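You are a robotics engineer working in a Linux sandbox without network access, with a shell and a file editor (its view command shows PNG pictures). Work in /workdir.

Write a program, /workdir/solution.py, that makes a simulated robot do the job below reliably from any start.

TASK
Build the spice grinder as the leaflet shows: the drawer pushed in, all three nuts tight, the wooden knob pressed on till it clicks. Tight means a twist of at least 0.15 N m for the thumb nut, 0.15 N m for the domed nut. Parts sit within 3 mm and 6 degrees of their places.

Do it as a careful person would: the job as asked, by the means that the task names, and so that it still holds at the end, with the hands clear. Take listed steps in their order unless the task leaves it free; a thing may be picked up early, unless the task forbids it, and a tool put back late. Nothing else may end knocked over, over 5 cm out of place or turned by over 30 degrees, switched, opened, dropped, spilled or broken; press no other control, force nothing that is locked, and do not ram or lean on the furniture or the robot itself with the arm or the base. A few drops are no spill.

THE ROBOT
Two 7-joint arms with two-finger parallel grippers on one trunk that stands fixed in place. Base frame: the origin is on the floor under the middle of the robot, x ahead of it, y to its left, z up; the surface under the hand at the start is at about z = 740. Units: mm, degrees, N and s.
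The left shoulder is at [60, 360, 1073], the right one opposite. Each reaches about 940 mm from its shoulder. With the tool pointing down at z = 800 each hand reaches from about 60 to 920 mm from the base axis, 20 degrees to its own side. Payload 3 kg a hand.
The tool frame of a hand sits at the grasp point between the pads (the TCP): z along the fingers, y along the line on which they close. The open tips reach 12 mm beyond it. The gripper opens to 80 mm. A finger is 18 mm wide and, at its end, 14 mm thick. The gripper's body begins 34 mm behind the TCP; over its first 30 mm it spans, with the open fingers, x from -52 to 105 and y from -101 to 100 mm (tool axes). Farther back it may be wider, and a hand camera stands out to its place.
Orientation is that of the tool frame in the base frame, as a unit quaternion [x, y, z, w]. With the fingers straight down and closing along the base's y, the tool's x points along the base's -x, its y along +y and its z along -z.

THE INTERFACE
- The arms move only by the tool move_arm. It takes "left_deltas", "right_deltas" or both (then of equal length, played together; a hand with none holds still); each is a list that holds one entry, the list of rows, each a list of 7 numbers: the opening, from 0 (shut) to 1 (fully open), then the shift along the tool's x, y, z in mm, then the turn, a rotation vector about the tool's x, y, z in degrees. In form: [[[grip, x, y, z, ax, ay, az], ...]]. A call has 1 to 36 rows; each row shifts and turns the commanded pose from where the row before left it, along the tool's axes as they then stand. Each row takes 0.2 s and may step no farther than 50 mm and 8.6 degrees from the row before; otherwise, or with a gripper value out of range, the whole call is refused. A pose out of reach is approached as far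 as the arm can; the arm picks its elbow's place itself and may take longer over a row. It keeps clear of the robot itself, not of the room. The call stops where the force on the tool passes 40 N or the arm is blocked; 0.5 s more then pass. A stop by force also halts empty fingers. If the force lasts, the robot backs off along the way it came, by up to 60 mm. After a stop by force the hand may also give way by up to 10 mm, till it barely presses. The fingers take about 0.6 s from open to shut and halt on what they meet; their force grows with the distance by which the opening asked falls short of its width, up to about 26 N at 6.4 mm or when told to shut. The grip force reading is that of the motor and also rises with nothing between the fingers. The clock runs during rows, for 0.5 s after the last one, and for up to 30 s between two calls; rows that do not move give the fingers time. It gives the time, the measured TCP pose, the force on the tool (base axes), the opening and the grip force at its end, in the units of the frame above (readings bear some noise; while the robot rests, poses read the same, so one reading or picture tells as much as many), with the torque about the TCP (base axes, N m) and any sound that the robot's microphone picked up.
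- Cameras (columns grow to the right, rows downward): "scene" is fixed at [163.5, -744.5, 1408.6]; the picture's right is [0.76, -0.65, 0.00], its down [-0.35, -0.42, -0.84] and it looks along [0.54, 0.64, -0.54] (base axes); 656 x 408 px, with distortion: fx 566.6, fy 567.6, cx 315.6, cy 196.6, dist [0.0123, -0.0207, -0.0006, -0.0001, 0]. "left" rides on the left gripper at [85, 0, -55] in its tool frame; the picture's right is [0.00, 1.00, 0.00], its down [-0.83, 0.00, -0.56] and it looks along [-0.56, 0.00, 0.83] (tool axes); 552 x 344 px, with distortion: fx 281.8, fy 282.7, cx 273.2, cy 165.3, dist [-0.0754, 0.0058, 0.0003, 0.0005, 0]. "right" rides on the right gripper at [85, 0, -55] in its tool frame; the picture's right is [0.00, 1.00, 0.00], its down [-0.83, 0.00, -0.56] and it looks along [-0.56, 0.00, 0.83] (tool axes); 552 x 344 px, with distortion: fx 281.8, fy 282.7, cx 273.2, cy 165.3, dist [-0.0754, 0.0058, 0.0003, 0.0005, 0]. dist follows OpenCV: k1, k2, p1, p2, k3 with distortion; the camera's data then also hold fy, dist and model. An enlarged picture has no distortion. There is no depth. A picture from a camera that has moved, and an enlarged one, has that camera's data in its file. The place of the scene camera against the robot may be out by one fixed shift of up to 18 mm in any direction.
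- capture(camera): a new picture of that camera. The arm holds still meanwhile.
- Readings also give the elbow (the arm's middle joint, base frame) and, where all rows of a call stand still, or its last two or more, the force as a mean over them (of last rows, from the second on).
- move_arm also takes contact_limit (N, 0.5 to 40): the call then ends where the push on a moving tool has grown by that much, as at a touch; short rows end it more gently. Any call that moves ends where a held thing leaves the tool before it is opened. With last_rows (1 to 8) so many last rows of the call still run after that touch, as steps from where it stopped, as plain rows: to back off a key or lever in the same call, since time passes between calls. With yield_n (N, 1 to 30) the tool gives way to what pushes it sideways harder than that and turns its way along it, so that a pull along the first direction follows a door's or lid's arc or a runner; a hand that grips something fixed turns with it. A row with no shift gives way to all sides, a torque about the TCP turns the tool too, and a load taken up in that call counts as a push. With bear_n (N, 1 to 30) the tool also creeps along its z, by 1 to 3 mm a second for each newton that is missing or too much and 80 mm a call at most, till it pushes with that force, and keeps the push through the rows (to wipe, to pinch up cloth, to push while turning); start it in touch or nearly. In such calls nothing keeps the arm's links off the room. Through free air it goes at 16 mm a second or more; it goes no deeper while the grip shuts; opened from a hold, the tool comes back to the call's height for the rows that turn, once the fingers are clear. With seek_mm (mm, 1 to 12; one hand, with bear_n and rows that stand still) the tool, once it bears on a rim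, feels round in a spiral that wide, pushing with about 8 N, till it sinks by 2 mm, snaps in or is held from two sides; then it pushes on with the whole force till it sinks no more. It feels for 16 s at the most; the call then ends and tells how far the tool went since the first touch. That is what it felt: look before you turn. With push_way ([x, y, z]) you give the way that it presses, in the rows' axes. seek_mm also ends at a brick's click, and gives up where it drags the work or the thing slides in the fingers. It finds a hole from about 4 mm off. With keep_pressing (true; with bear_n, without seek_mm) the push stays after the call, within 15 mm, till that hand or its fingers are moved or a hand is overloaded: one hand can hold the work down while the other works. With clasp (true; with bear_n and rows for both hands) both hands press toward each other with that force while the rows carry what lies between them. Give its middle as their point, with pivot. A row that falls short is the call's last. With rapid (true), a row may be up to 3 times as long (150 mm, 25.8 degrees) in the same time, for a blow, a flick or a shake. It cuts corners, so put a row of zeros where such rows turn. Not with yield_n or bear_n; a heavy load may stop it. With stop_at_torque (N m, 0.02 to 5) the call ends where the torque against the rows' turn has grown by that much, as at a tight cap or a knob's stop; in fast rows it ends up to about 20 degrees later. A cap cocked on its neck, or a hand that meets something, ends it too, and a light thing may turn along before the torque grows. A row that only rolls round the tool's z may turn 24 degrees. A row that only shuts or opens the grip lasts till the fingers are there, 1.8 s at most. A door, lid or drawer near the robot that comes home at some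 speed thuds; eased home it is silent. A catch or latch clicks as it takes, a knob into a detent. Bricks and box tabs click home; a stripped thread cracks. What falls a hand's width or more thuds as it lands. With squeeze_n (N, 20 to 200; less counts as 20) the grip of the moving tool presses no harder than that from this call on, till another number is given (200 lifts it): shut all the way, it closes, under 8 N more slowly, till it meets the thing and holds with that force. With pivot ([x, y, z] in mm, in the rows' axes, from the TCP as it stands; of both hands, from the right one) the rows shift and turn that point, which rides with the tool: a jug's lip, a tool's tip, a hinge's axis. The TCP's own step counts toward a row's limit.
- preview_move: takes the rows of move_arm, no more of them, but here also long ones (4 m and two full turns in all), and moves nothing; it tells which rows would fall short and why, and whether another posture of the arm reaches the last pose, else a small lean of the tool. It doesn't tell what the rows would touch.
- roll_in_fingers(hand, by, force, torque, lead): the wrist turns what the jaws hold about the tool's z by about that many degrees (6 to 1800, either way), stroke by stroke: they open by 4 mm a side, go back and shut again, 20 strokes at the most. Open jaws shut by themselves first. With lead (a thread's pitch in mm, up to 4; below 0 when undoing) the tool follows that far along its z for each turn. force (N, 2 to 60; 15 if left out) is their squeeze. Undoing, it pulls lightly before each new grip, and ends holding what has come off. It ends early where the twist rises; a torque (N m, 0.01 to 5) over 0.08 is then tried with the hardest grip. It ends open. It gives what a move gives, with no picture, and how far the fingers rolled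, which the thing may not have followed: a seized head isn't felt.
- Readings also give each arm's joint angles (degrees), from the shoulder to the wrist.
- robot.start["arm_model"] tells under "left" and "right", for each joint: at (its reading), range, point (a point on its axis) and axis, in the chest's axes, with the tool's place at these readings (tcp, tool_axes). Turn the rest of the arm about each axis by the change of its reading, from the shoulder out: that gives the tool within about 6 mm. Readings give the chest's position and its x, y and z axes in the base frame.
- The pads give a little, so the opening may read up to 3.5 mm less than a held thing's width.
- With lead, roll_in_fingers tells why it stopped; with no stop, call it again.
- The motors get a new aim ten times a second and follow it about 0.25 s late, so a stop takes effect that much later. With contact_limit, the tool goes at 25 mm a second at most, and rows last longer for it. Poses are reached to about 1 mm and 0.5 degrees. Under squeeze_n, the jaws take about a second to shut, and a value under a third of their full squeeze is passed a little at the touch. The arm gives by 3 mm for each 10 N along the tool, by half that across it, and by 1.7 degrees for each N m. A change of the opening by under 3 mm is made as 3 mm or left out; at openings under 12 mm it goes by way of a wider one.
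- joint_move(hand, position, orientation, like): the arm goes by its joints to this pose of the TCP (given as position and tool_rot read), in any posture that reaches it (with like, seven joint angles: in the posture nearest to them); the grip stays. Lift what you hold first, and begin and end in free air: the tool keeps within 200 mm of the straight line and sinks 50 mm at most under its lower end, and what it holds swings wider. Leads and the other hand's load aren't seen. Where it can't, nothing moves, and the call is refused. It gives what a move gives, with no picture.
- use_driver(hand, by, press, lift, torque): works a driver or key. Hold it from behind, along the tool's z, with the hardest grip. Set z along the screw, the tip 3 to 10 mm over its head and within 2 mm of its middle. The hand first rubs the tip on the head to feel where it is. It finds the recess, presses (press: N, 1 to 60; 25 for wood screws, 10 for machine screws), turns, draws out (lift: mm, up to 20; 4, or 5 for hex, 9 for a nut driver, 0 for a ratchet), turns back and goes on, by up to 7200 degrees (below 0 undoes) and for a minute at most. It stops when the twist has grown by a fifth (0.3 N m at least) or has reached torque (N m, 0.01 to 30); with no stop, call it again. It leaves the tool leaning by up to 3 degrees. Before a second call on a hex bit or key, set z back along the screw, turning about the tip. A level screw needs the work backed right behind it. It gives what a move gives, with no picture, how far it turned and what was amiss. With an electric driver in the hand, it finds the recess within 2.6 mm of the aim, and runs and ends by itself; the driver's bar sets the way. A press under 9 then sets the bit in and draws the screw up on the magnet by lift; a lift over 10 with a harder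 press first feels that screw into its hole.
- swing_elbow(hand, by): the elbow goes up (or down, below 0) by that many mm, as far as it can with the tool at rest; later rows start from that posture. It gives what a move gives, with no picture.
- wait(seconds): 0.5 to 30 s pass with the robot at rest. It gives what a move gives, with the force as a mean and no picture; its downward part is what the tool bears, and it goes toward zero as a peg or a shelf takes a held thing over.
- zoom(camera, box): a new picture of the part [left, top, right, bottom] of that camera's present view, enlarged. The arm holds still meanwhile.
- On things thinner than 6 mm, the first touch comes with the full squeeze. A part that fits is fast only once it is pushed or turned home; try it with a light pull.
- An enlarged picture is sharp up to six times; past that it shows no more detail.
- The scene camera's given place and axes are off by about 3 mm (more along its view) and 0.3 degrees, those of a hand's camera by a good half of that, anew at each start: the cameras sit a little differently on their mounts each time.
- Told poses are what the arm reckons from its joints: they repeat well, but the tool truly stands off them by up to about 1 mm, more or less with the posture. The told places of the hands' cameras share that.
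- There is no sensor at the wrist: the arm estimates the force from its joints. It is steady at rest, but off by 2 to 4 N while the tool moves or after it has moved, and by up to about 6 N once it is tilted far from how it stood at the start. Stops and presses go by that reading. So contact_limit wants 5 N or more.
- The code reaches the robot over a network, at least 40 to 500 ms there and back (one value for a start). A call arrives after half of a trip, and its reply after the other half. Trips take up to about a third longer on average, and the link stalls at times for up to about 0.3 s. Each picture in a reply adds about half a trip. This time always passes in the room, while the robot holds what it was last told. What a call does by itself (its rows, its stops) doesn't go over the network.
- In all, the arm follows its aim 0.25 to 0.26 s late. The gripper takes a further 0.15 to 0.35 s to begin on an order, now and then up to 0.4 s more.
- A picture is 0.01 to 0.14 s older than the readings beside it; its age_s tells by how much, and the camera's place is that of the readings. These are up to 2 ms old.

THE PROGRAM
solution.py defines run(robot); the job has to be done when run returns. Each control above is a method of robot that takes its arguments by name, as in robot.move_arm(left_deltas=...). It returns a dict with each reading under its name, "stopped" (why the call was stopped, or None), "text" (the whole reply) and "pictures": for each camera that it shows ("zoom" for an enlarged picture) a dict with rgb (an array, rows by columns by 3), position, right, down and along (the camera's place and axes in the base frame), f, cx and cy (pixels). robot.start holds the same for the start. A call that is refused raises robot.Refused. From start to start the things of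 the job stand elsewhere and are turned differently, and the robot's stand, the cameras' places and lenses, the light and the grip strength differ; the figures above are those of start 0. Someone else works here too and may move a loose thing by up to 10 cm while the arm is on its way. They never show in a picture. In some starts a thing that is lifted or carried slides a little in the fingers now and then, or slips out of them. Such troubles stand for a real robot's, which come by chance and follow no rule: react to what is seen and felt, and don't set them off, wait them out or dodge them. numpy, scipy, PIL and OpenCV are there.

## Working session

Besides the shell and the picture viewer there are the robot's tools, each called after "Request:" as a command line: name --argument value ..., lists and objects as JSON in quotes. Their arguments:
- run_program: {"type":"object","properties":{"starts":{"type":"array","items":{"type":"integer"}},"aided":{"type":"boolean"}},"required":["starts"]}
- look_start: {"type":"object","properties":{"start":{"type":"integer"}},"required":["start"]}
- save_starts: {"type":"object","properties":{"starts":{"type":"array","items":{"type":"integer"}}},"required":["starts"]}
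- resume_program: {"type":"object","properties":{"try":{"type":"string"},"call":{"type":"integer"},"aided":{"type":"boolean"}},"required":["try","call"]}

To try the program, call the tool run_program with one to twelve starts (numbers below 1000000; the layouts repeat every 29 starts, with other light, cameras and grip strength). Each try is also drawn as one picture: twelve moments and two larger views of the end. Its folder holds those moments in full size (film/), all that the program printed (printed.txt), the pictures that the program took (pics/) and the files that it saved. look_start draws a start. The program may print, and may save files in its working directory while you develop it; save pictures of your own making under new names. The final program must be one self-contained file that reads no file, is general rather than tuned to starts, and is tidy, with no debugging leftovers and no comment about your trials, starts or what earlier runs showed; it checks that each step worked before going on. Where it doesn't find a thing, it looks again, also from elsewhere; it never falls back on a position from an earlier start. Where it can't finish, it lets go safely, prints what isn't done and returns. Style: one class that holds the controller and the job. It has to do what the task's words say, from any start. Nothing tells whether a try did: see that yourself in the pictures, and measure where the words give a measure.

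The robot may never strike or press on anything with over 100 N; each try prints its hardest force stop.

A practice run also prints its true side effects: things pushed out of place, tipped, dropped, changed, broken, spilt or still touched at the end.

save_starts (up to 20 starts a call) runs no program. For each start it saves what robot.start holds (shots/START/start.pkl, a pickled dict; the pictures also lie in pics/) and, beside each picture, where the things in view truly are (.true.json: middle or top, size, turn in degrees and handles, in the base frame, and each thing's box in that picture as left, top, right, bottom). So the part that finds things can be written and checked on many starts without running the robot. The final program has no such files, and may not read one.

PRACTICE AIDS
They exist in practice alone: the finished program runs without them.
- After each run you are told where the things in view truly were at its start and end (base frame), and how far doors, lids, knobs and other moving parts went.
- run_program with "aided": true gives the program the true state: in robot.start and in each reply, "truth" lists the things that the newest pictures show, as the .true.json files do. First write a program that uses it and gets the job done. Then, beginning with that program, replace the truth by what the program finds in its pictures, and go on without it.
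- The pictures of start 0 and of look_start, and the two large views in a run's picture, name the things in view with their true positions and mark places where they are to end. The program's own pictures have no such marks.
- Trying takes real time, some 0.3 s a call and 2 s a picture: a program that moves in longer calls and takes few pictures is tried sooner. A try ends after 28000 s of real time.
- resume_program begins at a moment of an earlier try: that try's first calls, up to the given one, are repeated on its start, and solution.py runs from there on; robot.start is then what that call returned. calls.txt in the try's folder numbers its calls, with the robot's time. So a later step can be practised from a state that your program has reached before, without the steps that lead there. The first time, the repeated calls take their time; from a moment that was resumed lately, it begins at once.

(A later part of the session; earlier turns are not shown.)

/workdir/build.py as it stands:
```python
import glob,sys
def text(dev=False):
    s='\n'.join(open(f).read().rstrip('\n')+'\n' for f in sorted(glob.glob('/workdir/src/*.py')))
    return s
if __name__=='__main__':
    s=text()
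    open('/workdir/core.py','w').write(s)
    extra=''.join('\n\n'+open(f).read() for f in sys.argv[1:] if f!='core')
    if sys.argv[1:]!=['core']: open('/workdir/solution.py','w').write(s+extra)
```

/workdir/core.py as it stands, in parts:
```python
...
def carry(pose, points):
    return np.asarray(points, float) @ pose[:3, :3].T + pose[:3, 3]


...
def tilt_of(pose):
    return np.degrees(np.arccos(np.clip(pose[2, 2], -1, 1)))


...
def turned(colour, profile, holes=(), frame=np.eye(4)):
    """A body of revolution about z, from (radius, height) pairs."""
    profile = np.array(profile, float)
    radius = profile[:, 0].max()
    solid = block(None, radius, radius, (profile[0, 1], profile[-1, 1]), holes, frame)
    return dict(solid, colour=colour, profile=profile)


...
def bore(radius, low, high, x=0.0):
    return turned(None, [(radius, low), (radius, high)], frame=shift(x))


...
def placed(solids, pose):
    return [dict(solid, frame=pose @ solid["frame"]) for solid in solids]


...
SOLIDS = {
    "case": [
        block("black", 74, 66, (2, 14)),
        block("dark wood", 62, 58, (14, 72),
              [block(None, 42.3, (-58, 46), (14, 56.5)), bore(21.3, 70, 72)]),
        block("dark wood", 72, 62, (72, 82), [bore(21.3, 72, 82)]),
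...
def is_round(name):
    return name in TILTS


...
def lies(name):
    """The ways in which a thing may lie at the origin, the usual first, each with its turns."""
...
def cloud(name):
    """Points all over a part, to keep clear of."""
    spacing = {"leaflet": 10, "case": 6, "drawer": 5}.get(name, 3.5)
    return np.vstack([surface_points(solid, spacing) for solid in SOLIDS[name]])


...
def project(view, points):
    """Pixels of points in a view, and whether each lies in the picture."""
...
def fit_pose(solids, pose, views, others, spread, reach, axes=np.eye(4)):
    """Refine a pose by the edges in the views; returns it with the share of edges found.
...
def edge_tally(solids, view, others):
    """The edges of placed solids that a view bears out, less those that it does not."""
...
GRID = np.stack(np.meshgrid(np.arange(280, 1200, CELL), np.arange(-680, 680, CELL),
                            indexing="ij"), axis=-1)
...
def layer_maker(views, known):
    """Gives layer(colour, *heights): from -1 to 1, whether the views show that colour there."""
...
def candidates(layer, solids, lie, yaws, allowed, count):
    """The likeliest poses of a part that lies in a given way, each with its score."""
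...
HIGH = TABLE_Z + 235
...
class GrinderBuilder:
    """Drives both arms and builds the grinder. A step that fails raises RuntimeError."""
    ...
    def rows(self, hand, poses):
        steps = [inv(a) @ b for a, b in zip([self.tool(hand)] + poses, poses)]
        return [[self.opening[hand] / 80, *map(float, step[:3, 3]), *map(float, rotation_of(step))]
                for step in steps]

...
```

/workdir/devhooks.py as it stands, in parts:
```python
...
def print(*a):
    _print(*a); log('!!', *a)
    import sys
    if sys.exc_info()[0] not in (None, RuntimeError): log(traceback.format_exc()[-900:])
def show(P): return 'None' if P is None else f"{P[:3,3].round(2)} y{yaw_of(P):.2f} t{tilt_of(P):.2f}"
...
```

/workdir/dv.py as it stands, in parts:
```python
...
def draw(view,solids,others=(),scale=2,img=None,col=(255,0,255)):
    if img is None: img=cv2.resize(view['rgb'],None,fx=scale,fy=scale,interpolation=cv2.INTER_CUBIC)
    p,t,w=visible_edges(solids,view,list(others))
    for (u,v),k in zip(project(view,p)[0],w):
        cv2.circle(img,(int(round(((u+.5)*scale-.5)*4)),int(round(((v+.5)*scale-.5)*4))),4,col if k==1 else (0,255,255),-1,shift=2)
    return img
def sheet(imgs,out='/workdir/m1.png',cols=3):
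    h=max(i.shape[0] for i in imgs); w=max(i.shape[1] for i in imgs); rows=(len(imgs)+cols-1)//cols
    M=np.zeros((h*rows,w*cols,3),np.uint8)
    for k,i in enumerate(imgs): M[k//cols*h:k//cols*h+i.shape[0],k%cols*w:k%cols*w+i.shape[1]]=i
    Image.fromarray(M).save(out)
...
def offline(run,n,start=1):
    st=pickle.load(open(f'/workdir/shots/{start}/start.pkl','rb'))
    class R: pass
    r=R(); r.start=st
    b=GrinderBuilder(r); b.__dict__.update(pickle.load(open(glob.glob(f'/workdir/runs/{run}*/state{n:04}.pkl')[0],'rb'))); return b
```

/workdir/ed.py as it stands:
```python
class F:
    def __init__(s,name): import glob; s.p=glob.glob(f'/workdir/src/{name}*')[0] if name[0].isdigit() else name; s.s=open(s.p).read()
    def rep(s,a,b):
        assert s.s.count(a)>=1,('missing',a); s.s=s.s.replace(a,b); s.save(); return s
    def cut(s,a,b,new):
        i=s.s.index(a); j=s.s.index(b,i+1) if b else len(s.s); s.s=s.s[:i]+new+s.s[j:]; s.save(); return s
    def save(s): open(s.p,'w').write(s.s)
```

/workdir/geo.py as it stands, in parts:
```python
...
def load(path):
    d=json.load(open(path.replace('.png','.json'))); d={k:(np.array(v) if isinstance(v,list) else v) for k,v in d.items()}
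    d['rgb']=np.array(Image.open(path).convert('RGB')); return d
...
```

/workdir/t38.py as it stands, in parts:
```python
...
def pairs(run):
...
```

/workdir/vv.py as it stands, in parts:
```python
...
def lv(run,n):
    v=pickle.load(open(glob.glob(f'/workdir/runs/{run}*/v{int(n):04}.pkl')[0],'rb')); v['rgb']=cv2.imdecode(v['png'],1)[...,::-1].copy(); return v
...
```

```bash
cd /workdir && cat src/30_edges.py vv.py; grep -n "RESULT\|^!!\|#3[3-6][0-9]" runs/044_start5/log.txt | cut -c1-220 | head -40
```

```text
# ---------------------------------------------------------------- measuring by edges

def project(view, points):
    """Pixels of points in a view, and whether each lies in the picture."""
    x, y, depth = np.moveaxis(carry(inv(view["camera"]), points), -1, 0)
    x, y = x / np.maximum(depth, 1.0), y / np.maximum(depth, 1.0)
    k1, k2, p1, p2, k3 = view["dist"]
    square = np.minimum(x * x + y * y, 2.0)
    gain = 1 + square * (k1 + square * (k2 + square * k3))
    u = view["cx"] + view["fx"] * (x * gain + 2 * p1 * x * y + p2 * (square + 2 * x * x))
    v = view["cy"] + view["fy"] * (y * gain + 2 * p2 * x * y + p1 * (square + 2 * y * y))
    height, width = view["rgb"].shape[:2]
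    shown = (depth > 1) & (u > 2) & (u < width - 3) & (v > 2) & (v < height - 3)
    return np.stack([u, v], axis=-1), shown


def sample(image, pixels):
    return cv2.remap(image, pixels.astype(np.float32), None, cv2.INTER_LINEAR,
                     borderMode=cv2.BORDER_REPLICATE)


def visible_edges(solids, view, others):
    """Points, tangents and weights of the edges of placed solids that a view shows."""
    eye = view["camera"][:3, 3]
    size = max(np.max(solid["high"] - solid["low"]) for solid in solids)
    lines = [line for solid in solids for line in solid_edges(solid, eye, 0.6 + size / 50)]
    points, tangents = (np.vstack([line[k] for line in lines]) for k in (0, 1))
    sharp = np.concatenate([np.full(len(line[0]), line[2]) for line in lines])
    beyond = points + 0.8 * (points - eye) / norm(points - eye, axis=1)[:, None]
    crease = np.any([inside(s, carry(inv(s["frame"]), beyond), 0.02) for s in solids], axis=0)
    keep = project(view, points)[1] & (sharp | ~crease)
    keep[keep] = ~hidden(points[keep], eye, solids + others + view["hands"])
    return points[keep], tangents[keep], np.where(crease, 0.4, 1.0)[keep]


def edge_evidence(view, points, tangents, reach):
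    """Contrast across each model edge, at offsets of up to reach mm to both sides.

    Returns the offsets, the contrast there, and each edge's sideways direction.
    """
    pixels = project(view, points)[0]
    along = project(view, points + 0.1 * tangents)[0] - pixels
    along /= norm(along, axis=1)[:, None] + 1e-9
    across = along[:, ::-1] * (1, -1)
    moves = np.stack([project(view, points + 0.1 * axis)[0] - pixels for axis in np.eye(3)], 1)
    sideways = np.einsum("nij,nj->ni", moves, across) / 0.1
    scale = norm(sideways, axis=1)
    blur = max(0.7, np.median(scale) * reach / 14)
    image = cv2.GaussianBlur(view["rgb"].astype(np.float32), (0, 0), blur)
    offsets = np.linspace(-reach, reach, 41)
    line = pixels[:, None] + across[:, None] * (scale[:, None] * offsets)[..., None]
    sides = [sum(sample(image, line + (side * across + k * along)[:, None] * blur)
                 for k in (-2, 0, 2)) / 3 for side in (-1, 1)]
    contrast = norm(sides[1] - sides[0], axis=-1) / (norm(sides[0] + sides[1], axis=-1) + 120)
    return offsets, contrast, sideways / scale[:, None]


def contrast_peaks(offsets, contrast):
    """Place and strength (0 to 1) of every local peak; strength 0 elsewhere."""
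    before, peak, after = contrast[:, :-2], contrast[:, 1:-1], contrast[:, 2:]
    is_peak = (peak > before) & (peak >= after)
    nudge = 0.5 * (before - after) / np.minimum(before - 2 * peak + after, -1e-9)
    place = offsets[1:-1] + np.clip(nudge, -1, 1) * (offsets[1] - offsets[0])
    return place, is_peak * peak ** 2 / (peak ** 2 + 0.022 ** 2)


def solve_edges(place, strength, weight, jacobian, spread, drift, width, search):
    """The small move that lays the most model edges on peaks, within a prior spread."""
    step = np.zeros(6)
    if search:
        grid = np.arange(-24, 25) * width / 4
        score = (strength[:, None] * np.exp(-0.5 * ((grid[:, None] - place[:, None]) / width) ** 2))
        score = score.max(axis=2) * weight[:, None]
        draws = np.random.default_rng(0).normal(size=(600, 6)) * spread
        for shrink in (1.0, 0.4, 0.15):
            trials = np.vstack([step, step + draws * shrink])
            cells = np.clip(np.rint(jacobian @ trials.T * 4 / width) + 24, 0, 48).astype(int)
            total = np.take_along_axis(score, cells, axis=1).sum(axis=0) / weight.sum()
            step = trials[np.argmax(total - 0.004 * (((trials + drift) / spread) ** 2).sum(axis=1))]
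    for _ in range(8):
        error = place - (jacobian @ step)[:, None]
        belief = strength * np.exp(-0.5 * (error / width) ** 2)
        belief *= (weight / (belief.sum(axis=1) + 0.25))[:, None] * 30 / weight.sum() / width ** 2
        normal = jacobian.T @ (belief.sum(axis=1)[:, None] * jacobian) + np.diag(spread ** -2.0)
        pull = jacobian.T @ (belief * error).sum(axis=1) - (step + drift) / spread ** 2
        step = step + np.linalg.solve(normal, pull)
    error = place - (jacobian @ step)[:, None]
    return step, (strength * np.exp(-0.5 * (error / width) ** 2)).max(axis=1)


def fit_pose(solids, pose, views, others, spread, reach, axes=np.eye(4)):
    """Refine a pose by the edges in the views; returns it with the share of edges found.

    spread holds the likely shifts and turns along the given axes, and reach is how
    far an edge may be from where the pose puts it.
    """
    spread, axes, drift = np.array(spread, float), axes[:3, :3], np.zeros(6)
    middle = np.mean([carry(s["frame"], (s["low"] + s["high"]) / 2) for s in solids], axis=0)
    distance = min(norm(view["camera"][:3, 3] - pose[:3, 3]) / view["fx"] for view in views)
    finest = max(1.2, 3.6 * distance)
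    for stage, span in enumerate(np.geomspace(max(reach, finest), finest, 3)):
        centre, found = carry(pose, middle), []
        for view in views:
            points, tangents, weight = visible_edges(placed(solids, pose), view, others)
            if len(points):
                offsets, contrast, sideways = edge_evidence(view, points, tangents, span)
                levers = np.radians(np.cross(points - centre, sideways))
                found.append((*contrast_peaks(offsets, contrast), weight,
                              np.hstack([sideways @ axes, levers @ axes])))
        if sum(len(entry[0]) for entry in found) < 25:
            return pose, 0.0
        place, strength, weight, jacobian = (np.concatenate(column) for column in zip(*found))
        step, support = solve_edges(place, strength, weight, jacobian, spread, drift,
                                    span / 6, search=stage == 0)
        drift += step
        pose = shift(*(centre + axes @ step[:3])) @ turn(*(axes @ step[3:])) @ shift(*-centre) @ pose
    return pose, float(np.average(support, weights=weight ** 3))


def edge_tally(solids, view, others):
    """The edges of placed solids that a view bears out, less those that it does not."""
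    points, tangents, weight = visible_edges(solids, view, others)
    if not len(points):
        return 0.0
    place, strength = contrast_peaks(*edge_evidence(view, points, tangents, 1.5)[:2])
    return weight @ ((strength * np.exp(-8 * place ** 2)).max(axis=1) - 0.33)

# usage: vv.py run n1 n2 ... [names=a,b] : draws the saved views with the believed poses
from dv import *
def lv(run,n):
    v=pickle.load(open(glob.glob(f'/workdir/runs/{run}*/v{int(n):04}.pkl')[0],'rb')); v['rgb']=cv2.imdecode(v['png'],1)[...,::-1].copy(); return v
if __name__=='__main__':
    run=sys.argv[1]; ns=[a for a in sys.argv[2:] if '=' not in a]; o=dict(a.split('=') for a in sys.argv[2:] if '=' in a)
    imgs=[]
    for n in ns:
        v=lv(run,n); sc=float(o.get('w',640))/v['rgb'].shape[1]
        img=cv2.resize(v['rgb'],None,fx=sc,fy=sc,interpolation=cv2.INTER_CUBIC)
        if 'gain' in o: img=np.clip((img/255.)**(1/float(o['gain']))*255,0,255).astype(np.uint8)
        for name,P in v['poses'].items():
            if o.get('names','all')=='all' or name in o['names'].split(','):
                others=[s for m,Q in v['poses'].items() if m!=name for s in placed(SOLIDS[m],Q)]
                draw(v,placed(SOLIDS[name],P),others,sc,img)
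        cv2.putText(img,str(n),(4,16),0,.6,(255,255,0),2); imgs.append(img)
    sheet(imgs,cols=int(o.get('cols',2)))
26:RESULT toppled ring seen [ 366.61 -298.77  740.  ] y-0.00 t0.00 true [366.0, -298.0, 751.0] tilt 0
37:RESULT toppled ring seen [ 459.43 -248.36  740.  ] y-0.03 t0.00 true [460.0, -250.0, 751.0] tilt 0
39:RESULT righted ring True 0 calls [460.0, -250.0, 751.0] tilt 0
50:RESULT toppled hopper seen [584.6 330.2 740. ] y-0.10 t0.00 true [584.0, 329.0, 761.0] tilt 0
61:RESULT toppled hopper seen [752.67 459.62 740.  ] y0.19 t0.00 true [753.0, 459.0, 761.0] tilt 0
63:RESULT righted hopper True 0 calls [753.0, 459.0, 761.0] tilt 0
74:RESULT toppled second thumb nut seen [ 555.98 -300.56  752.04] y-88.91 t91.00 true [558.0, -308.0, 751.0] tilt 90
85:RESULT toppled second thumb nut seen [ 782.22 -460.21  751.77] y-152.71 t89.59 true [777.0, -464.0, 751.0] tilt 90
95:RESULT righted second thumb nut True 22 calls [667.0, -434.0, 747.0] tilt 0
103:RESULT topple trouble shaft not found: shaft
105:  see #361 shaft: FAIL q0.00 c0.73 [ 921.   -344.67  754.86] y-109.18 t96.47 moved(tool) [0. 0. 0.] [-0.  0. -0.] true-err [ 340.95 -756.91    0.05] yaw -92.0 tilt 96
106:  see #363 shaft: FAIL q0.00 c0.79 [ 920.62 -347.14  754.74] y-107.64 t96.77 moved(tool) [ 2.35 -0.87  0.12] [-0.01 -0.32 -1.49] true-err [ 341.84 -759.79   -0.33] yaw -92.0 tilt 96
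107:RESULT lost not found: shaft
```

```bash
cd /workdir && python vv.py 044_start1 177 179 names=none gain=1.5 w=760; sed -n 49,62p runs/044_start1/log.txt | cut -c1-260; grep -n "^17[0-9]\|^18[0-3]" runs/044_start1/calls.txt | cut -c1-160
```

```text
RESULT toppled first thumb nut seen [ 712.2  -428.13  751.73] y-137.06 t89.19 true [707.0, -433.0, 751.0] tilt 90
 pick first thumb nut right at [ 707. -433.  757.] heading 43 lean [ 0. 40.  0.]
  see #149 first thumb nut: OK q0.58 c0.78 [ 712.12 -428.37  751.89] y-136.49 t89.11 moved(tool) [ 0.27 -0.12  0.02] [ 0.37  0.09 -0.44] true-err [ 0.05 -0.2   1.  ] yaw -46.0 tilt 90
   #153 280s r {'contact_limit': 10} p[706.9, -433.1, 758.1] F[0.3, 2.4, 2.2] gap 40.6  
  gap 21.4
  toppling from 89 at 179
== RECOVER (call 159, 289 s, real 247)
   #163 301s r {'position': [450.0, -520.0, 1160.0], 'orientation': [0.0, 1.0, 0.0, 6.123233995736766e-17], 'like': [-24.685136929314165, -24.941716089786212, 2.021853354835011, 131.03860951567907, 0.8880210763271089, 73.89312475830378, -23.098001120288473]} p
  see #179 first thumb nut: OK q0.69 c0.72 [ 744.27 -435.06  739.6 ] y-0.12 t0.38 moved(tool) [ 0.99 -0.18  0.4 ] [-0.3  -0.24  0.  ] true-err [ 1.22  0.95 -0.4 ] yaw -112.0 tilt 180
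 survey {'leafle': (912.0, -354.0, -90), 'case': (622.0, -0.0, -162), 'drawer': (675.0, 172.0, -89), 'hopper': (504.0, 264.0, 0), 'bridge': (730.0, -166.0, 78), 'rest': (702.0, -160.0, 78), 'crank': (585.0, -327.0, 74), 'ring': (474.0, 0.0, 0), 'knob': (490.0,
== RECOVERED (call 181, 333 s, real 277)
RESULT toppled first thumb nut seen [ 744.91 -435.83  740.  ] y-0.12 t0.00 true [743.0, -436.0, 747.0] tilt 180
== right first thumb nut (call 183, 340 s, real 279)
RESULT righted first thumb nut True 0 calls [743.0, -436.0, 747.0] tilt 180
170:170 310.1 s capture
171:171 312.1 s move_arm
172:172 312.1 s capture
173:173 312.2 s capture
174:174 314.7 s move_arm
175:175 314.8 s capture
176:176 314.9 s capture
177:177 325.6 s move_arm
178:178 328.7 s move_arm
179:179 328.8 s zoom
180:180 332.6 s move_arm
181:181 332.6 s zoom
182:182 340.1 s move_arm
183:183 340.2 s capture
```

View /workdir/m1.png

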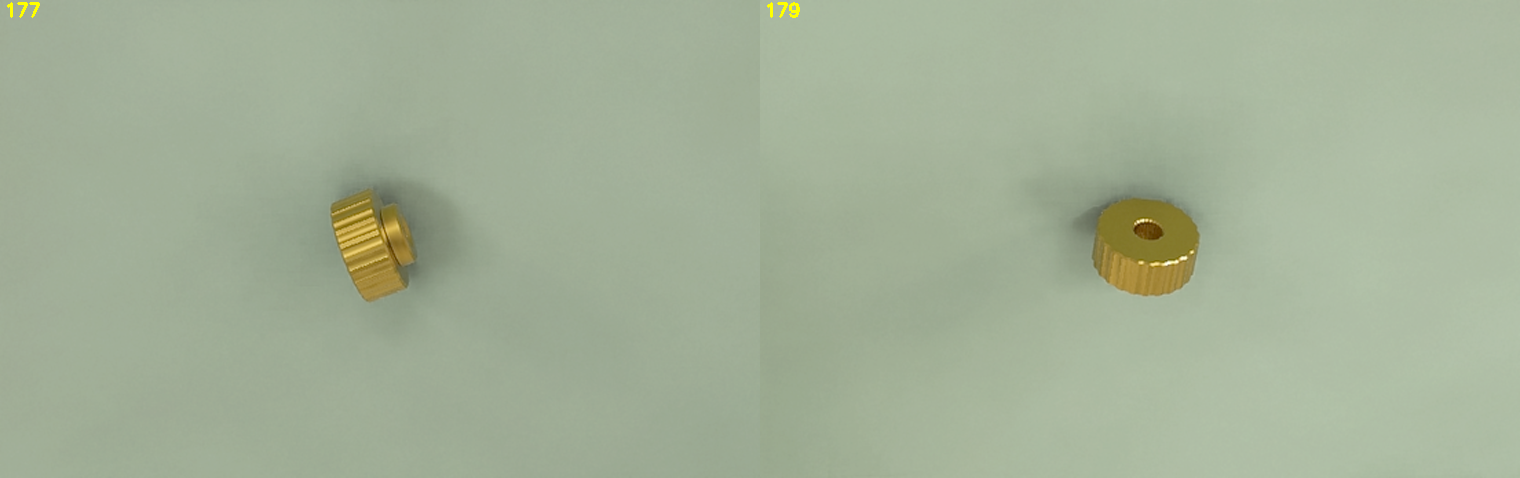

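```bash
cd /workdir && ls -d runs/044*; sed -i "s#glob.glob(f'/workdir/runs/{run}\*/v{int(n):04}.pkl')\[0\]#sorted(glob.glob(f'/workdir/runs/{run}*/v{int(n):04}.pkl'),key=len)[0]#" vv.py; sed -i "s#glob.glob(f'/workdir/runs/{run}\*/state{n:04}.pkl')\[0\]#sorted(glob.glob(f'/workdir/runs/{run}*/state{n:04}.pkl'),key=len)[0]#" dv.py; grep -n sorted vv.py dv.py | cut -c1-150; python vv.py 044_start1 177 179 names=none gain=1.5 w=760
```

```text
runs/044_start1
runs/044_start10
runs/044_start4
runs/044_start5
vv.py:4:    v=pickle.load(open(sorted(glob.glob(f'/workdir/runs/{run}*/v{int(n):04}.pkl'),key=len)[0],'rb')); v['rgb']=cv2.imdecode(v['png'],1)[...,::
dv.py:34:    return [loadview(f) for f in sorted(glob.glob(d+'/pics/*.png')) if '/000_' not in f]
dv.py:66:    b=GrinderBuilder(r); b.__dict__.update(pickle.load(open(sorted(glob.glob(f'/workdir/runs/{run}*/state{n:04}.pkl'),key=len)[0],'rb'))); re
```

View /workdir/m1.png

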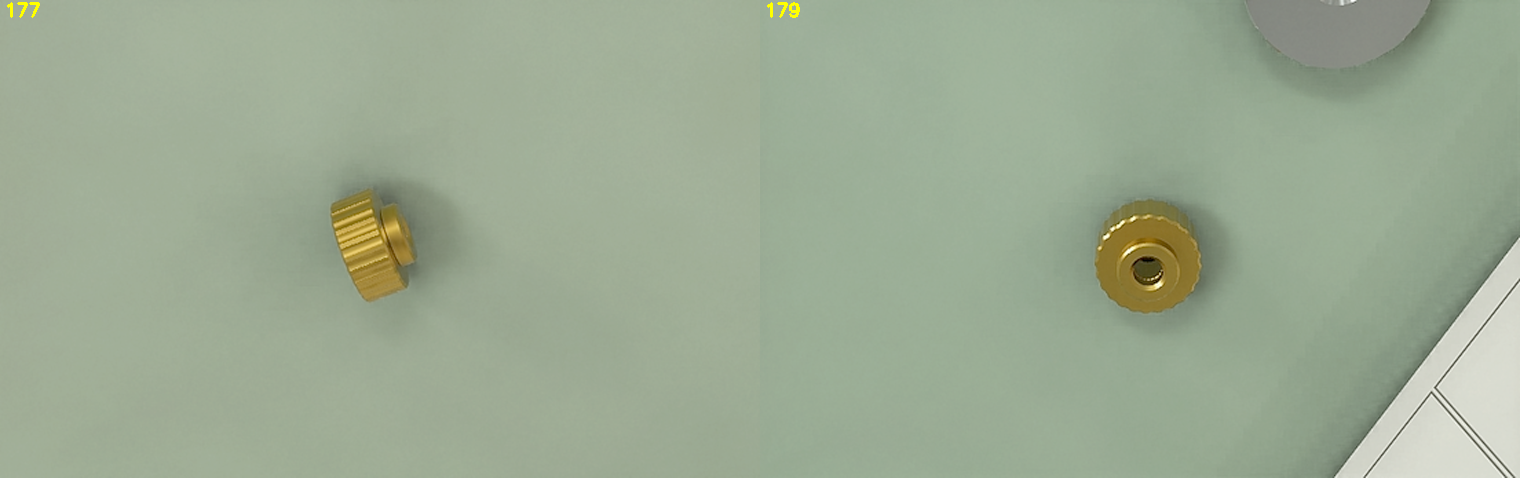

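```bash
cd /workdir && ls runs/044_start1/v01[78]* runs/044_start10/v01[78]*; ls runs/044_start1/pics | grep "^1[78]"; sed -n 55,60p runs/044_start1/log.txt | cut -c1-200
```

```text
runs/044_start1/v0170.pkl
runs/044_start1/v0172.pkl
runs/044_start1/v0173.pkl
runs/044_start1/v0175.pkl
runs/044_start1/v0176.pkl
runs/044_start1/v0179.pkl
runs/044_start1/v0181.pkl
runs/044_start1/v0186.pkl
runs/044_start1/v0188.pkl
runs/044_start10/v0170.pkl
runs/044_start10/v0171.pkl
runs/044_start10/v0173.pkl
runs/044_start10/v0174.pkl
runs/044_start10/v0177.pkl
runs/044_start10/v0179.pkl
runs/044_start10/v0183.pkl
runs/044_start10/v0185.pkl
172_scene.json
172_scene.png
174_right.json
174_right.png
176_zoom.json
176_zoom.png
== RECOVER (call 159, 289 s, real 247)
   #163 301s r {'position': [450.0, -520.0, 1160.0], 'orientation': [0.0, 1.0, 0.0, 6.123233995736766e-17], 'like': [-24.685136929314165, -24.941716089786212, 2.021853354835011, 131.03860951567907, 0.
  see #179 first thumb nut: OK q0.69 c0.72 [ 744.27 -435.06  739.6 ] y-0.12 t0.38 moved(tool) [ 0.99 -0.18  0.4 ] [-0.3  -0.24  0.  ] true-err [ 1.22  0.95 -0.4 ] yaw -112.0 tilt 180
 survey {'leafle': (912.0, -354.0, -90), 'case': (622.0, -0.0, -162), 'drawer': (675.0, 172.0, -89), 'hopper': (504.0, 264.0, 0), 'bridge': (730.0, -166.0, 78), 'rest': (702.0, -160.0, 78), 'crank': (
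== RECOVERED (call 181, 333 s, real 277)
RESULT toppled first thumb nut seen [ 744.91 -435.83  740.  ] y-0.12 t0.00 true [743.0, -436.0, 747.0] tilt 180
```

```bash
cd /workdir && sed -i "s#sorted(glob.glob(f'/workdir/runs/{run}\*/v{int(n):04}.pkl'),key=len)\[0\]#f'/workdir/runs/{run}/v{int(n):04}.pkl'#" vv.py && python vv.py 044_start1 179 181 names=none gain=1.5 w=760; cat t38.py; cat > t41.py <<'E'
from vv import *
V=[lv('044_start1',n) for n in (179,181)]; name='first thumb nut'
b=GrinderBuilder.__new__(GrinderBuilder); b.loose=dict(V[1]['poses']); b.fitted={}; b.load=None
p=carry(b.loose[name],cloud(name)); middle=(p.min(0)+p.max(0))/2; print(show(b.loose[name]))
solids, others = SOLIDS[name], b.solids(name)
layer, near = layer_maker(V, others), norm(GRID - middle[:2], axis=-1) < 30
for lie, yaw in [(lie, yaw) for lie, yaws in lies(name) for yaw in yaws]:
    (sc, pose), t = candidates(layer, solids, lie, [yaw], near, 1)[0], []
    for view in V:
        pose,q = fit_pose(solids, pose, [view], others, (3, 3, 0.5, 1, 1, 8), 8)
        t += [round(edge_tally(placed(solids, pose), view, others),1),round(q,2)]
    if tilt_of(lie) in (0,180) or t[0]+t[2]>20: print(round(tilt_of(lie)),yaw,round(sc,2),t,show(pose))
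E
OMP_NUM_THREADS=1 python t41.py
```

```text
from vv import *
import re
def pairs(run):
    for log in sorted(glob.glob(f'runs/{run}*/log.txt')):
        r=log.split('/')[1]; L=open(log).read()
        ms=re.findall(r'see #(\d+) ([a-z ]+): \w+ q.*true-err.* tilt (\d+)',L); seen=set()
        for n,name,t in ms:
            n=int(n)
            if (n,name) in seen or not is_round(name): continue
            seen.add((n,name)); v=lv(r,n)
            if abs(v['tool'][2,3]-HIGH)<3 and v['load'] is None and os.path.exists(f'runs/{r}/v{n-2:04}.pkl') and name in v['poses'] and name not in v['fitted']:
                yield r,n,name,int(t),[lv(r,n-2),v]
if __name__=='__main__':
  for r,n,name,t,V in pairs(sys.argv[1]):
    v=V[1]; others=[s for m,Q in v['poses'].items() if m!=name for s in placed(SOLIDS[m],Q)]
    T=min(v['truth']['thumb nut' if 'thumb' in name else name],key=lambda t:norm(v['poses'][name][:2,3]-t['centre'][:2])); res=[]; t0=time.time()
    for lie,yaws in lies(name):
        for yaw in yaws:
            g=centred(name,on_table(0,0,yaw)@lie,np.array(T['centre']))
            fits=[fit_pose(SOLIDS[name],g,[w],others,(3,3,.5,1,1,8),8) for w in V]
            res.append((round(np.mean([q for _,q in fits]),2),round(tilt_of(lie)),yaw))
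    res.sort(reverse=True); print(r,n,name,'true',t,res[:5],f'{time.time()-t0:.1f}s',flush=True)
[ 743.67 -436.44  754.01] yaw 58.87 tilt 179.95
0 0 0.66 [np.float64(50.2), 0.69, np.float64(55.0), 0.76] [ 742.27 -437.4   739.55] yaw -0.11 tilt 0.32
48 40 0.7 [np.float64(21.1), 0.49, np.float64(0.1), 0.3] [ 739.25 -440.1   745.61] yaw 47.42 tilt 47.83
48 100 0.7 [np.float64(21.5), 0.48, np.float64(5.3), 0.32] [ 743.94 -446.35  745.31] yaw 113.40 tilt 48.08
48 120 0.67 [np.float64(33.8), 0.59, np.float64(5.4), 0.31] [ 744.45 -445.96  745.  ] yaw 117.41 tilt 47.60
48 140 0.65 [np.float64(23.2), 0.49, np.float64(6.1), 0.34] [ 745.45 -444.97  745.32] yaw 132.05 tilt 48.68
48 160 0.62 [np.float64(10.9), 0.37, np.float64(16.4), 0.44] [ 748.13 -439.91  745.29] yaw 176.04 tilt 48.25
48 180 0.59 [np.float64(19.0), 0.47, np.float64(20.3), 0.46] [ 748.21 -438.38  745.14] yaw -174.16 tilt 48.51
48 200 0.6 [np.float64(18.2), 0.47, np.float64(19.9), 0.46] [ 748.01 -438.14  745.17] yaw -171.41 tilt 47.91
48 220 0.6 [np.float64(6.7), 0.37, np.float64(23.4), 0.49] [ 746.9  -435.47  745.14] yaw -144.30 tilt 46.70
48 260 0.62 [np.float64(6.1), 0.36, np.float64(19.7), 0.43] [ 743.71 -432.71  745.46] yaw -109.75 tilt 47.00
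48 300 0.63 [np.float64(6.6), 0.35, np.float64(20.7), 0.49] [ 737.83 -433.1   745.25] yaw -60.18 tilt 48.91
180 0 0.77 [np.float64(41.6), 0.5, np.float64(47.8), 0.59] [ 743.65 -434.54  754.45] yaw 28.79 tilt 179.10
```

View /workdir/m1.png

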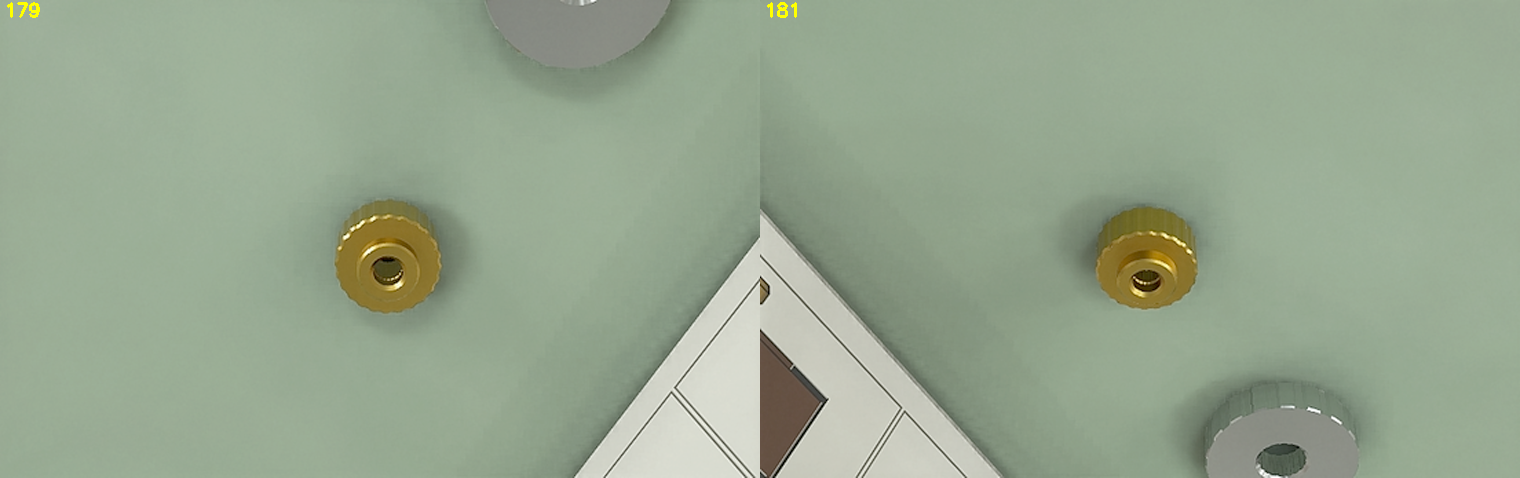

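```bash
cd /workdir && cat > t42.py <<'E'
from vv import *
V=[lv('044_start1',n) for n in (179,181)]; name='first thumb nut'; P=V[1]['poses'][name]; im=[]
for v in V:
    Q,q=fit_pose(SOLIDS[name],P,[v],[],(2,2,.5,.5,.5,1),5); print(q,show(Q))
    c=project(v,carry(Q,[(0,0,7)]))[0][0]*6
    for d in (0,1):
        img=cv2.resize(v['rgb'],None,fx=6,fy=6,interpolation=cv2.INTER_CUBIC); img=np.clip((img/255.)**(1/1.5)*255,0,255).astype(np.uint8)
        if d: draw(v,placed(SOLIDS[name],Q),[],6,img)
        im.append(img[int(c[1])-290:int(c[1])+290,int(c[0])-290:int(c[0])+290])
sheet([cv2.resize(i,(400,400),interpolation=cv2.INTER_AREA) for i in im],cols=4)
E
OMP_NUM_THREADS=1 python t42.py; sed -n 1,209p src/10_geometry.py | grep -n "def solid_edges" -A42
```

```text
0.4956573555032663 [ 745.   -436.64  754.21] yaw -2.60 tilt 179.79
0.5722219948835185 [ 743.78 -434.54  754.42] yaw 84.89 tilt 179.71
149:def solid_edges(solid, eye, spacing):
150-    """Lines that may show from the eye, as (points, tangents, is a sharp corner)."""
151-    lines = []
152-    if "lines" in solid:
153-        lines = [(*line_points(a, b, spacing), True) for a, b in solid["lines"]]
154-    elif solid["profile"] is None:
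155-        corners = np.array(list(itertools.product(*zip(solid["low"], solid["high"]))))
156-        for a, b in itertools.combinations(corners, 2):
157-            if np.count_nonzero(a != b) == 1:
158-                lines.append((*line_points(a, b, spacing), True))
159-    else:
160-        profile = solid["profile"]
161-        steps = np.diff(profile, axis=0)
162-        slopes = np.degrees(np.r_[0, np.arctan2(steps[:, 1], steps[:, 0]), np.pi])
163-        for (radius, height), bend in zip(profile, np.abs(np.diff(slopes))):
164-            lines.append((*circle_points(radius, height, spacing), bend > 40))
165-        ex, ey, ez = carry(inv(solid["frame"]), eye)
166-        for (r, z), (dr, dz) in zip(profile, steps):
167-            cosine = (r + dr / dz * (ez - z)) / np.hypot(ex, ey) if dz else 2.0
168-            for side in (-1, 1) if abs(cosine) < 1 else ():
169-                angle = np.arctan2(ey, ex) + side * np.arccos(cosine)
170-                out = np.array([np.cos(angle), np.sin(angle), 0.0])
171-                ends = r * out + z * UP, (r + dr) * out + (z + dz) * UP
172-                lines.append((*line_points(*ends, spacing), True))
173-    frame = solid["frame"]
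174-    lines = [(carry(frame, p), t @ frame[:3, :3].T, sharp) for p, t, sharp in lines]
175-    for hole in placed(solid["holes"], frame):
176-        lines += solid_edges(hole, eye, spacing)
177-    return lines
178-
179-
180-def surface_points(solid, spacing):
181-    """Points all over a solid, in the frame that it is placed in."""
182-    if solid["profile"] is None:
183-        axes = [np.linspace(a, b, int((b - a) / spacing) + 2)
184-                for a, b in zip(solid["low"], solid["high"])]
185-        points = np.stack(np.meshgrid(*axes), axis=-1).reshape(-1, 3)
186-        points = points[np.any((points == solid["low"]) | (points == solid["high"]), axis=1)]
187-    else:
188-        outline = np.vstack([[0, solid["low"][2]], solid["profile"], [0, solid["high"][2]]])
189-        rings = [np.linspace(a, b, int(norm(b - a) / spacing) + 1, endpoint=False)
190-                 for a, b in zip(outline, outline[1:])]
191-        points = np.vstack([circle_points(r, z, spacing)[0] for r, z in np.vstack(rings)])
```

View /workdir/m1.png

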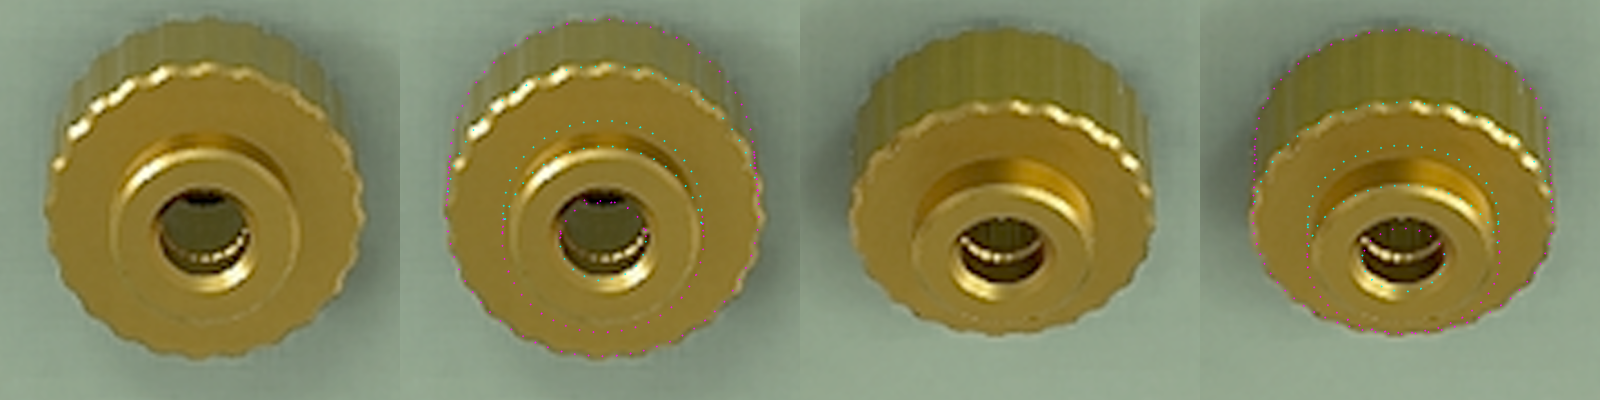

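```bash
cd /workdir && cat > t43.py <<'E'
from t38 import *
data=[(V,t,name) for a in ('042','043','044') for r,n,name,t,V in pairs(a) if 'thumb' in name and t>30]
print(len(data),[t for _,t,_ in data])
for r,h in itertools.product((6.6,7.0,7.5),(3.6,4.0,4.4,4.8)):
    S=[turned("brass", [(r, 0), (r, h), (11.8, h), (11.8, 14)], [bore(3.2, 0, 14)])]; out=[]
    for V,t,name in data:
        P=V[1]['poses'][name]
        if abs(tilt_of(P)-t)>15: continue
        for v in V:
            Q,q=fit_pose(S,P,[v],[],(2,2,1,3,3,3),5); out.append(edge_tally(placed(S,Q),v,[]))
    print(r,h,round(np.mean(out),1),np.round(out))
E
OMP_NUM_THREADS=1 python t43.py
```

```text
0 []
6.6 3.6 nan []
6.6 4.0 nan []
6.6 4.4 nan []
6.6 4.8 nan []
7.0 3.6 nan []
7.0 4.0 nan []
7.0 4.4 nan []
7.0 4.8 nan []
7.5 3.6 nan []
7.5 4.0 nan []
7.5 4.4 nan []
7.5 4.8 nan []
numpy/_core/fromnumeric.py:3860: RuntimeWarning: Mean of empty slice.
  return _methods._mean(a, axis=axis, dtype=dtype,
numpy/_core/_methods.py:144: RuntimeWarning: invalid value encountered in scalar divide
  ret = ret.dtype.type(ret / rcount)
```

```bash
cd /workdir && cat > t38.py <<'E'
from vv import *
import re
def pairs(run):
    for log in sorted(glob.glob(f'runs/{run}*/log.txt')):
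        r=log.split('/')[1]; L=open(log).read()
        ms=re.findall(r'see #(\d+) ([a-z ]+): \w+ q.*true-err.* tilt (\d+)',L); seen=set()
        def ok(n):
            if not os.path.exists(f'runs/{r}/v{n:04}.pkl'): return False
            v=lv(r,n); return abs(v['tool'][2,3]-HIGH)<3 and v['load'] is None and not any(v['dist'])
        for n,name,t in ms:
            n=int(n)
            if not is_round(name) or not ok(n): continue
            n=n if ok(n-2) else n+2
            if (n,name) in seen or not ok(n): continue
            seen.add((n,name)); v=lv(r,n)
            if name in v['poses'] and name not in v['fitted']: yield r,n,name,int(t),[lv(r,n-2),v]
E
OMP_NUM_THREADS=1 python t43.py
```

```text
7 [90, 180, 90, 90, 90, 90, 90]
6.6 3.6 40.3 [47. 43. 59. 48. 36. 38. 40. 33. 37. 40. 29. 39. 43. 34.]
6.6 4.0 48.9 [44. 52. 60. 49. 40. 45. 53. 44. 50. 47. 39. 47. 71. 45.]
6.6 4.4 51.5 [58. 58. 57. 52. 37. 56. 49. 51. 47. 57. 39. 56. 55. 49.]
6.6 4.8 46.8 [42. 63. 53. 53. 31. 63. 46. 43. 40. 59. 35. 52. 29. 47.]
7.0 3.6 40.4 [49. 47. 59. 45. 36. 40. 47. 32. 38. 37. 31. 36. 40. 31.]
7.0 4.0 47.7 [46. 51. 60. 51. 39. 48. 51. 42. 44. 45. 36. 45. 69. 41.]
7.0 4.4 49.0 [60. 57. 61. 55. 36. 56. 42. 47. 37. 54. 33. 52. 50. 46.]
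7.0 4.8 44.8 [43. 61. 59. 53. 29. 61. 41. 40. 34. 55. 32. 49. 25. 45.]
7.5 3.6 36.3 [42. 46. 51. 43. 32. 42. 38. 30. 35. 33. 27. 32. 31. 27.]
7.5 4.0 41.5 [47. 49. 46. 46. 33. 46. 38. 34. 37. 41. 27. 39. 61. 37.]
7.5 4.4 41.8 [53. 54. 44. 46. 30. 53. 29. 41. 31. 51. 25. 47. 37. 43.]
7.5 4.8 40.4 [37. 59. 42. 50. 26. 59. 35. 34. 31. 54. 28. 46. 21. 44.]
```

```bash
cd /workdir && python - <<'E'
from ed import F
F('20').rep("[(7.5, 0), (7.5, 4.8), (11.8, 4.8), (11.8, 14)]","[(6.75, 0), (6.75, 4.4), (11.8, 4.4), (11.8, 14)]")
E
cat > t44.py <<'E'
from t38 import *
out=[]
for r,n,name,t,V in itertools.chain(*[pairs(a) for a in sys.argv[2:]]):
    b=GrinderBuilder.__new__(GrinderBuilder); b.loose=dict(V[1]['poses']); b.fitted={}; b.load=None
    p=carry(b.loose[name],cloud(name)); middle=(p.min(0)+p.max(0))/2
    solids, others = SOLIDS[name], b.solids(name); rows=[]
    layer, near = layer_maker(V, others), norm(GRID - middle[:2], axis=-1) < 30
    for lie, yaw in [(lie, yaw) for lie, yaws in lies(name) for yaw in yaws]:
        (sc, pose), T = candidates(layer, solids, lie, [yaw], near, 1)[0], 0
        for view in V:
            pose,q = fit_pose(solids, pose, [view], others, (3, 3, 0.5, 1, 1, 8), 8); T+=edge_tally(placed(solids, pose), view, others)
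        rows.append((round(tilt_of(lie)),yaw,sc,T))
    out.append((r,n,name,t,rows))
    best={}
    for tl,yaw,sc,T in rows:
        if T>best.get(tl,(-1e9,))[0]: best[tl]=(round(float(T)),round(float(sc),2))
    print(r,n,name,'true',t,best,flush=True)
pickle.dump(out,open(sys.argv[1],'wb'))
E
python -c "import dv"; (OMP_NUM_THREADS=1 python t44.py a.pkl 044 > a.txt &  OMP_NUM_THREADS=1 python t44.py b.pkl 042 043 > b.txt; wait); cat a.txt b.txt
```

```text
044_start1 84 bushing true 0 {0: (188, 0.74), 56: (30, 0.66), 90: (24, 0.64), 180: (66, 0.78)}
044_start1 143 first thumb nut true 90 {0: (3, 0.65), 48: (11, 0.67), 90: (108, 0.74), 180: (-32, 0.69)}
044_start1 181 first thumb nut true 180 {0: (94, 0.66), 48: (32, 0.6), 90: (11, 0.61), 180: (98, 0.76)}
044_start1 217 ring true 0 {0: (166, 0.65), 63: (-27, 0.48), 90: (-46, 0.58), 180: (-82, 0.6)}
044_start1 253 hopper true 0 {0: (119, 0.6), 68: (-72, 0.52), 180: (-125, 0.54)}
044_start1 291 shaft true 96 {0: (-21, 0.47), 96: (45, 0.66)}
044_start10 63 second thumb nut true 0 {0: (98, 0.77), 48: (20, 0.67), 90: (-12, 0.7), 180: (36, 0.81)}
044_start10 65 second thumb nut true 0 {0: (100, 0.76), 48: (22, 0.67), 90: (-12, 0.73), 180: (39, 0.81)}
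044_start10 104 ring true 9 {0: (10, 0.63), 63: (-51, 0.48), 90: (-57, 0.58), 180: (-109, 0.52)}
044_start10 139 ring true 0 {0: (197, 0.72), 63: (-54, 0.57), 90: (-74, 0.59), 180: (-98, 0.65)}
044_start10 179 first thumb nut true 90 {0: (-5, 0.68), 48: (7, 0.69), 90: (97, 0.73), 180: (-10, 0.67)}
044_start10 215 first thumb nut true 0 {0: (109, 0.81), 48: (26, 0.72), 90: (-7, 0.78), 180: (41, 0.79)}
044_start10 253 second thumb nut true 90 {0: (-4, 0.65), 48: (24, 0.62), 90: (98, 0.74), 180: (-6, 0.61)}
044_start10 290 second thumb nut true 0 {0: (110, 0.79), 48: (30, 0.72), 90: (-6, 0.72), 180: (40, 0.78)}
044_start10 327 hopper true 0 {0: (123, 0.61), 68: (-73, 0.5), 180: (-136, 0.55)}
044_start10 329 hopper true 0 {0: (121, 0.61), 68: (-67, 0.5), 180: (-130, 0.55)}
044_start10 368 shaft true 96 {0: (-27, 0.55), 96: (2, 0.74)}
044_start10 400 shaft true 96 {0: (-25, 0.57), 96: (29, 0.74)}
044_start10 402 shaft true 96 {0: (-22, 0.57), 96: (0, 0.71)}
044_start4 86 shaft true 96 {0: (-45, 0.54), 96: (45, 0.69)}
044_start4 144 ring true 0 {0: (154, 0.67), 63: (-33, 0.47), 90: (-65, 0.55), 180: (-103, 0.61)}
044_start4 182 ring true 0 {0: (174, 0.69), 63: (-44, 0.5), 90: (-54, 0.52), 180: (-97, 0.63)}
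044_start4 220 second thumb nut true 90 {0: (-16, 0.73), 48: (44, 0.7), 90: (98, 0.73), 180: (-25, 0.76)}
044_start4 259 second thumb nut true 0 {0: (105, 0.8), 48: (31, 0.69), 90: (6, 0.75), 180: (35, 0.8)}
044_start4 297 knob true 79 {80: (109, 0.62), 0: (-50, 0.5), 133: (-7, 0.58), 180: (-30, 0.67)}
044_start5 113 ring true 0 {0: (141, 0.68), 63: (-52, 0.54), 90: (-76, 0.53), 180: (-116, 0.58)}
044_start5 149 hopper true 0 {0: (101, 0.61), 68: (-63, 0.49), 180: (-116, 0.53)}
044_start5 184 hopper true 0 {0: (111, 0.63), 68: (-58, 0.49), 180: (-130, 0.53)}
044_start5 225 second thumb nut true 90 {0: (-16, 0.74), 48: (40, 0.65), 90: (87, 0.72), 180: (-31, 0.69)}
044_start5 261 second thumb nut true 90 {0: (-20, 0.65), 48: (-16, 0.63), 90: (112, 0.73), 180: (-39, 0.67)}
044_start5 285 second thumb nut true 0 {0: (96, 0.78), 48: (22, 0.7), 90: (11, 0.77), 180: (35, 0.78)}
044_start5 363 shaft true 96 {0: (-45, 0.32), 96: (-10, 0.13)}
042_start11 164 ring true 0 {0: (178, 0.5), 63: (-55, 0.39), 90: (-78, 0.49), 180: (-115, 0.4)}
042_start11 182 ring true 0 {0: (188, 0.63), 63: (-57, 0.45), 90: (-78, 0.5), 180: (-115, 0.54)}
043_start1 78 bushing true 90 {0: (-12, 0.63), 56: (-16, 0.67), 90: (181, 0.69), 180: (-42, 0.63)}
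043_start3 95 first thumb nut true 0 {0: (105, 0.8), 48: (32, 0.7), 90: (16, 0.75), 180: (52, 0.79)}
043_start3 151 domed nut true 84 {0: (17, 0.42), 42: (34, 0.44), 84: (102, 0.44), 180: (0, 0.45)}
043_start3 175 domed nut true 84 {0: (8, 0.53), 42: (21, 0.56), 84: (101, 0.6), 180: (-4, 0.56)}
043_start3 193 domed nut true 180 {0: (107, 0.7), 42: (63, 0.62), 84: (55, 0.64), 180: (136, 0.7)}
043_start3 211 domed nut true 180 {0: (109, 0.67), 42: (73, 0.6), 84: (55, 0.6), 180: (140, 0.7)}
043_start3 250 shaft true 96 {0: (-28, 0.52), 96: (10, 0.66)}
043_start3 283 shaft true 96 {0: (-24, 0.47), 96: (30, 0.72)}
043_start3 302 shaft true 96 {0: (-35, 0.43), 96: (32, 0.71)}
043_start4 82 shaft true 96 {0: (-44, 0.53), 96: (17, 0.72)}
043_start4 113 shaft true 96 {0: (-43, 0.51), 96: (49, 0.68)}
043_start5 76 ring true 0 {0: (161, 0.73), 63: (-51, 0.59), 90: (-82, 0.58), 180: (-116, 0.63)}
043_start5 94 ring true 0 {0: (158, 0.73), 63: (-50, 0.59), 90: (-79, 0.57), 180: (-111, 0.64)}
043_start5 112 ring true 0 {0: (159, 0.7), 63: (-52, 0.55), 90: (-77, 0.55), 180: (-120, 0.6)}
043_start5 148 hopper true 0 {0: (117, 0.64), 68: (-58, 0.49), 180: (-114, 0.53)}
043_start5 183 hopper true 0 {0: (98, 0.62), 68: (-57, 0.5), 180: (-115, 0.54)}
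043_start5 243 second thumb nut true 0 {0: (103, 0.79), 48: (25, 0.71), 90: (8, 0.78), 180: (38, 0.79)}
```

```bash
cd /workdir && python - <<'E'
from ed import F
F('30').rep(".max(axis=1) - 0.33)",".max(axis=1) - 0.2)")
E
python -c "import dv"; (OMP_NUM_THREADS=1 python t44.py a.pkl 044 > a.txt &  OMP_NUM_THREADS=1 python t44.py b.pkl 042 043 > b.txt; wait); python - <<'E'
import pickle
for f in 'ab':
    for r,n,name,t,rows in pickle.load(open(f+'.pkl','rb')):
        good=max(T for tl,y,s,T in rows if abs(tl-t)<12); bad=max(T for tl,y,s,T in rows if abs(tl-t)>=12)
        if good-bad<55: print(r,n,name,t,round(good),round(bad))
E
```

```text
044_start1 181 first thumb nut 180 141 126
044_start10 63 second thumb nut 0 131 79
044_start10 65 second thumb nut 0 132 83
044_start10 104 ring 9 68 17
044_start10 368 shaft 96 35 -2
044_start10 402 shaft 96 33 3
044_start5 225 second thumb nut 90 124 76
044_start5 285 second thumb nut 0 128 78
044_start5 363 shaft 96 0 -18
043_start3 95 first thumb nut 0 137 95
043_start3 193 domed nut 180 181 133
043_start3 211 domed nut 180 185 135
043_start3 250 shaft 96 43 -2
043_start5 243 second thumb nut 0 134 81
```

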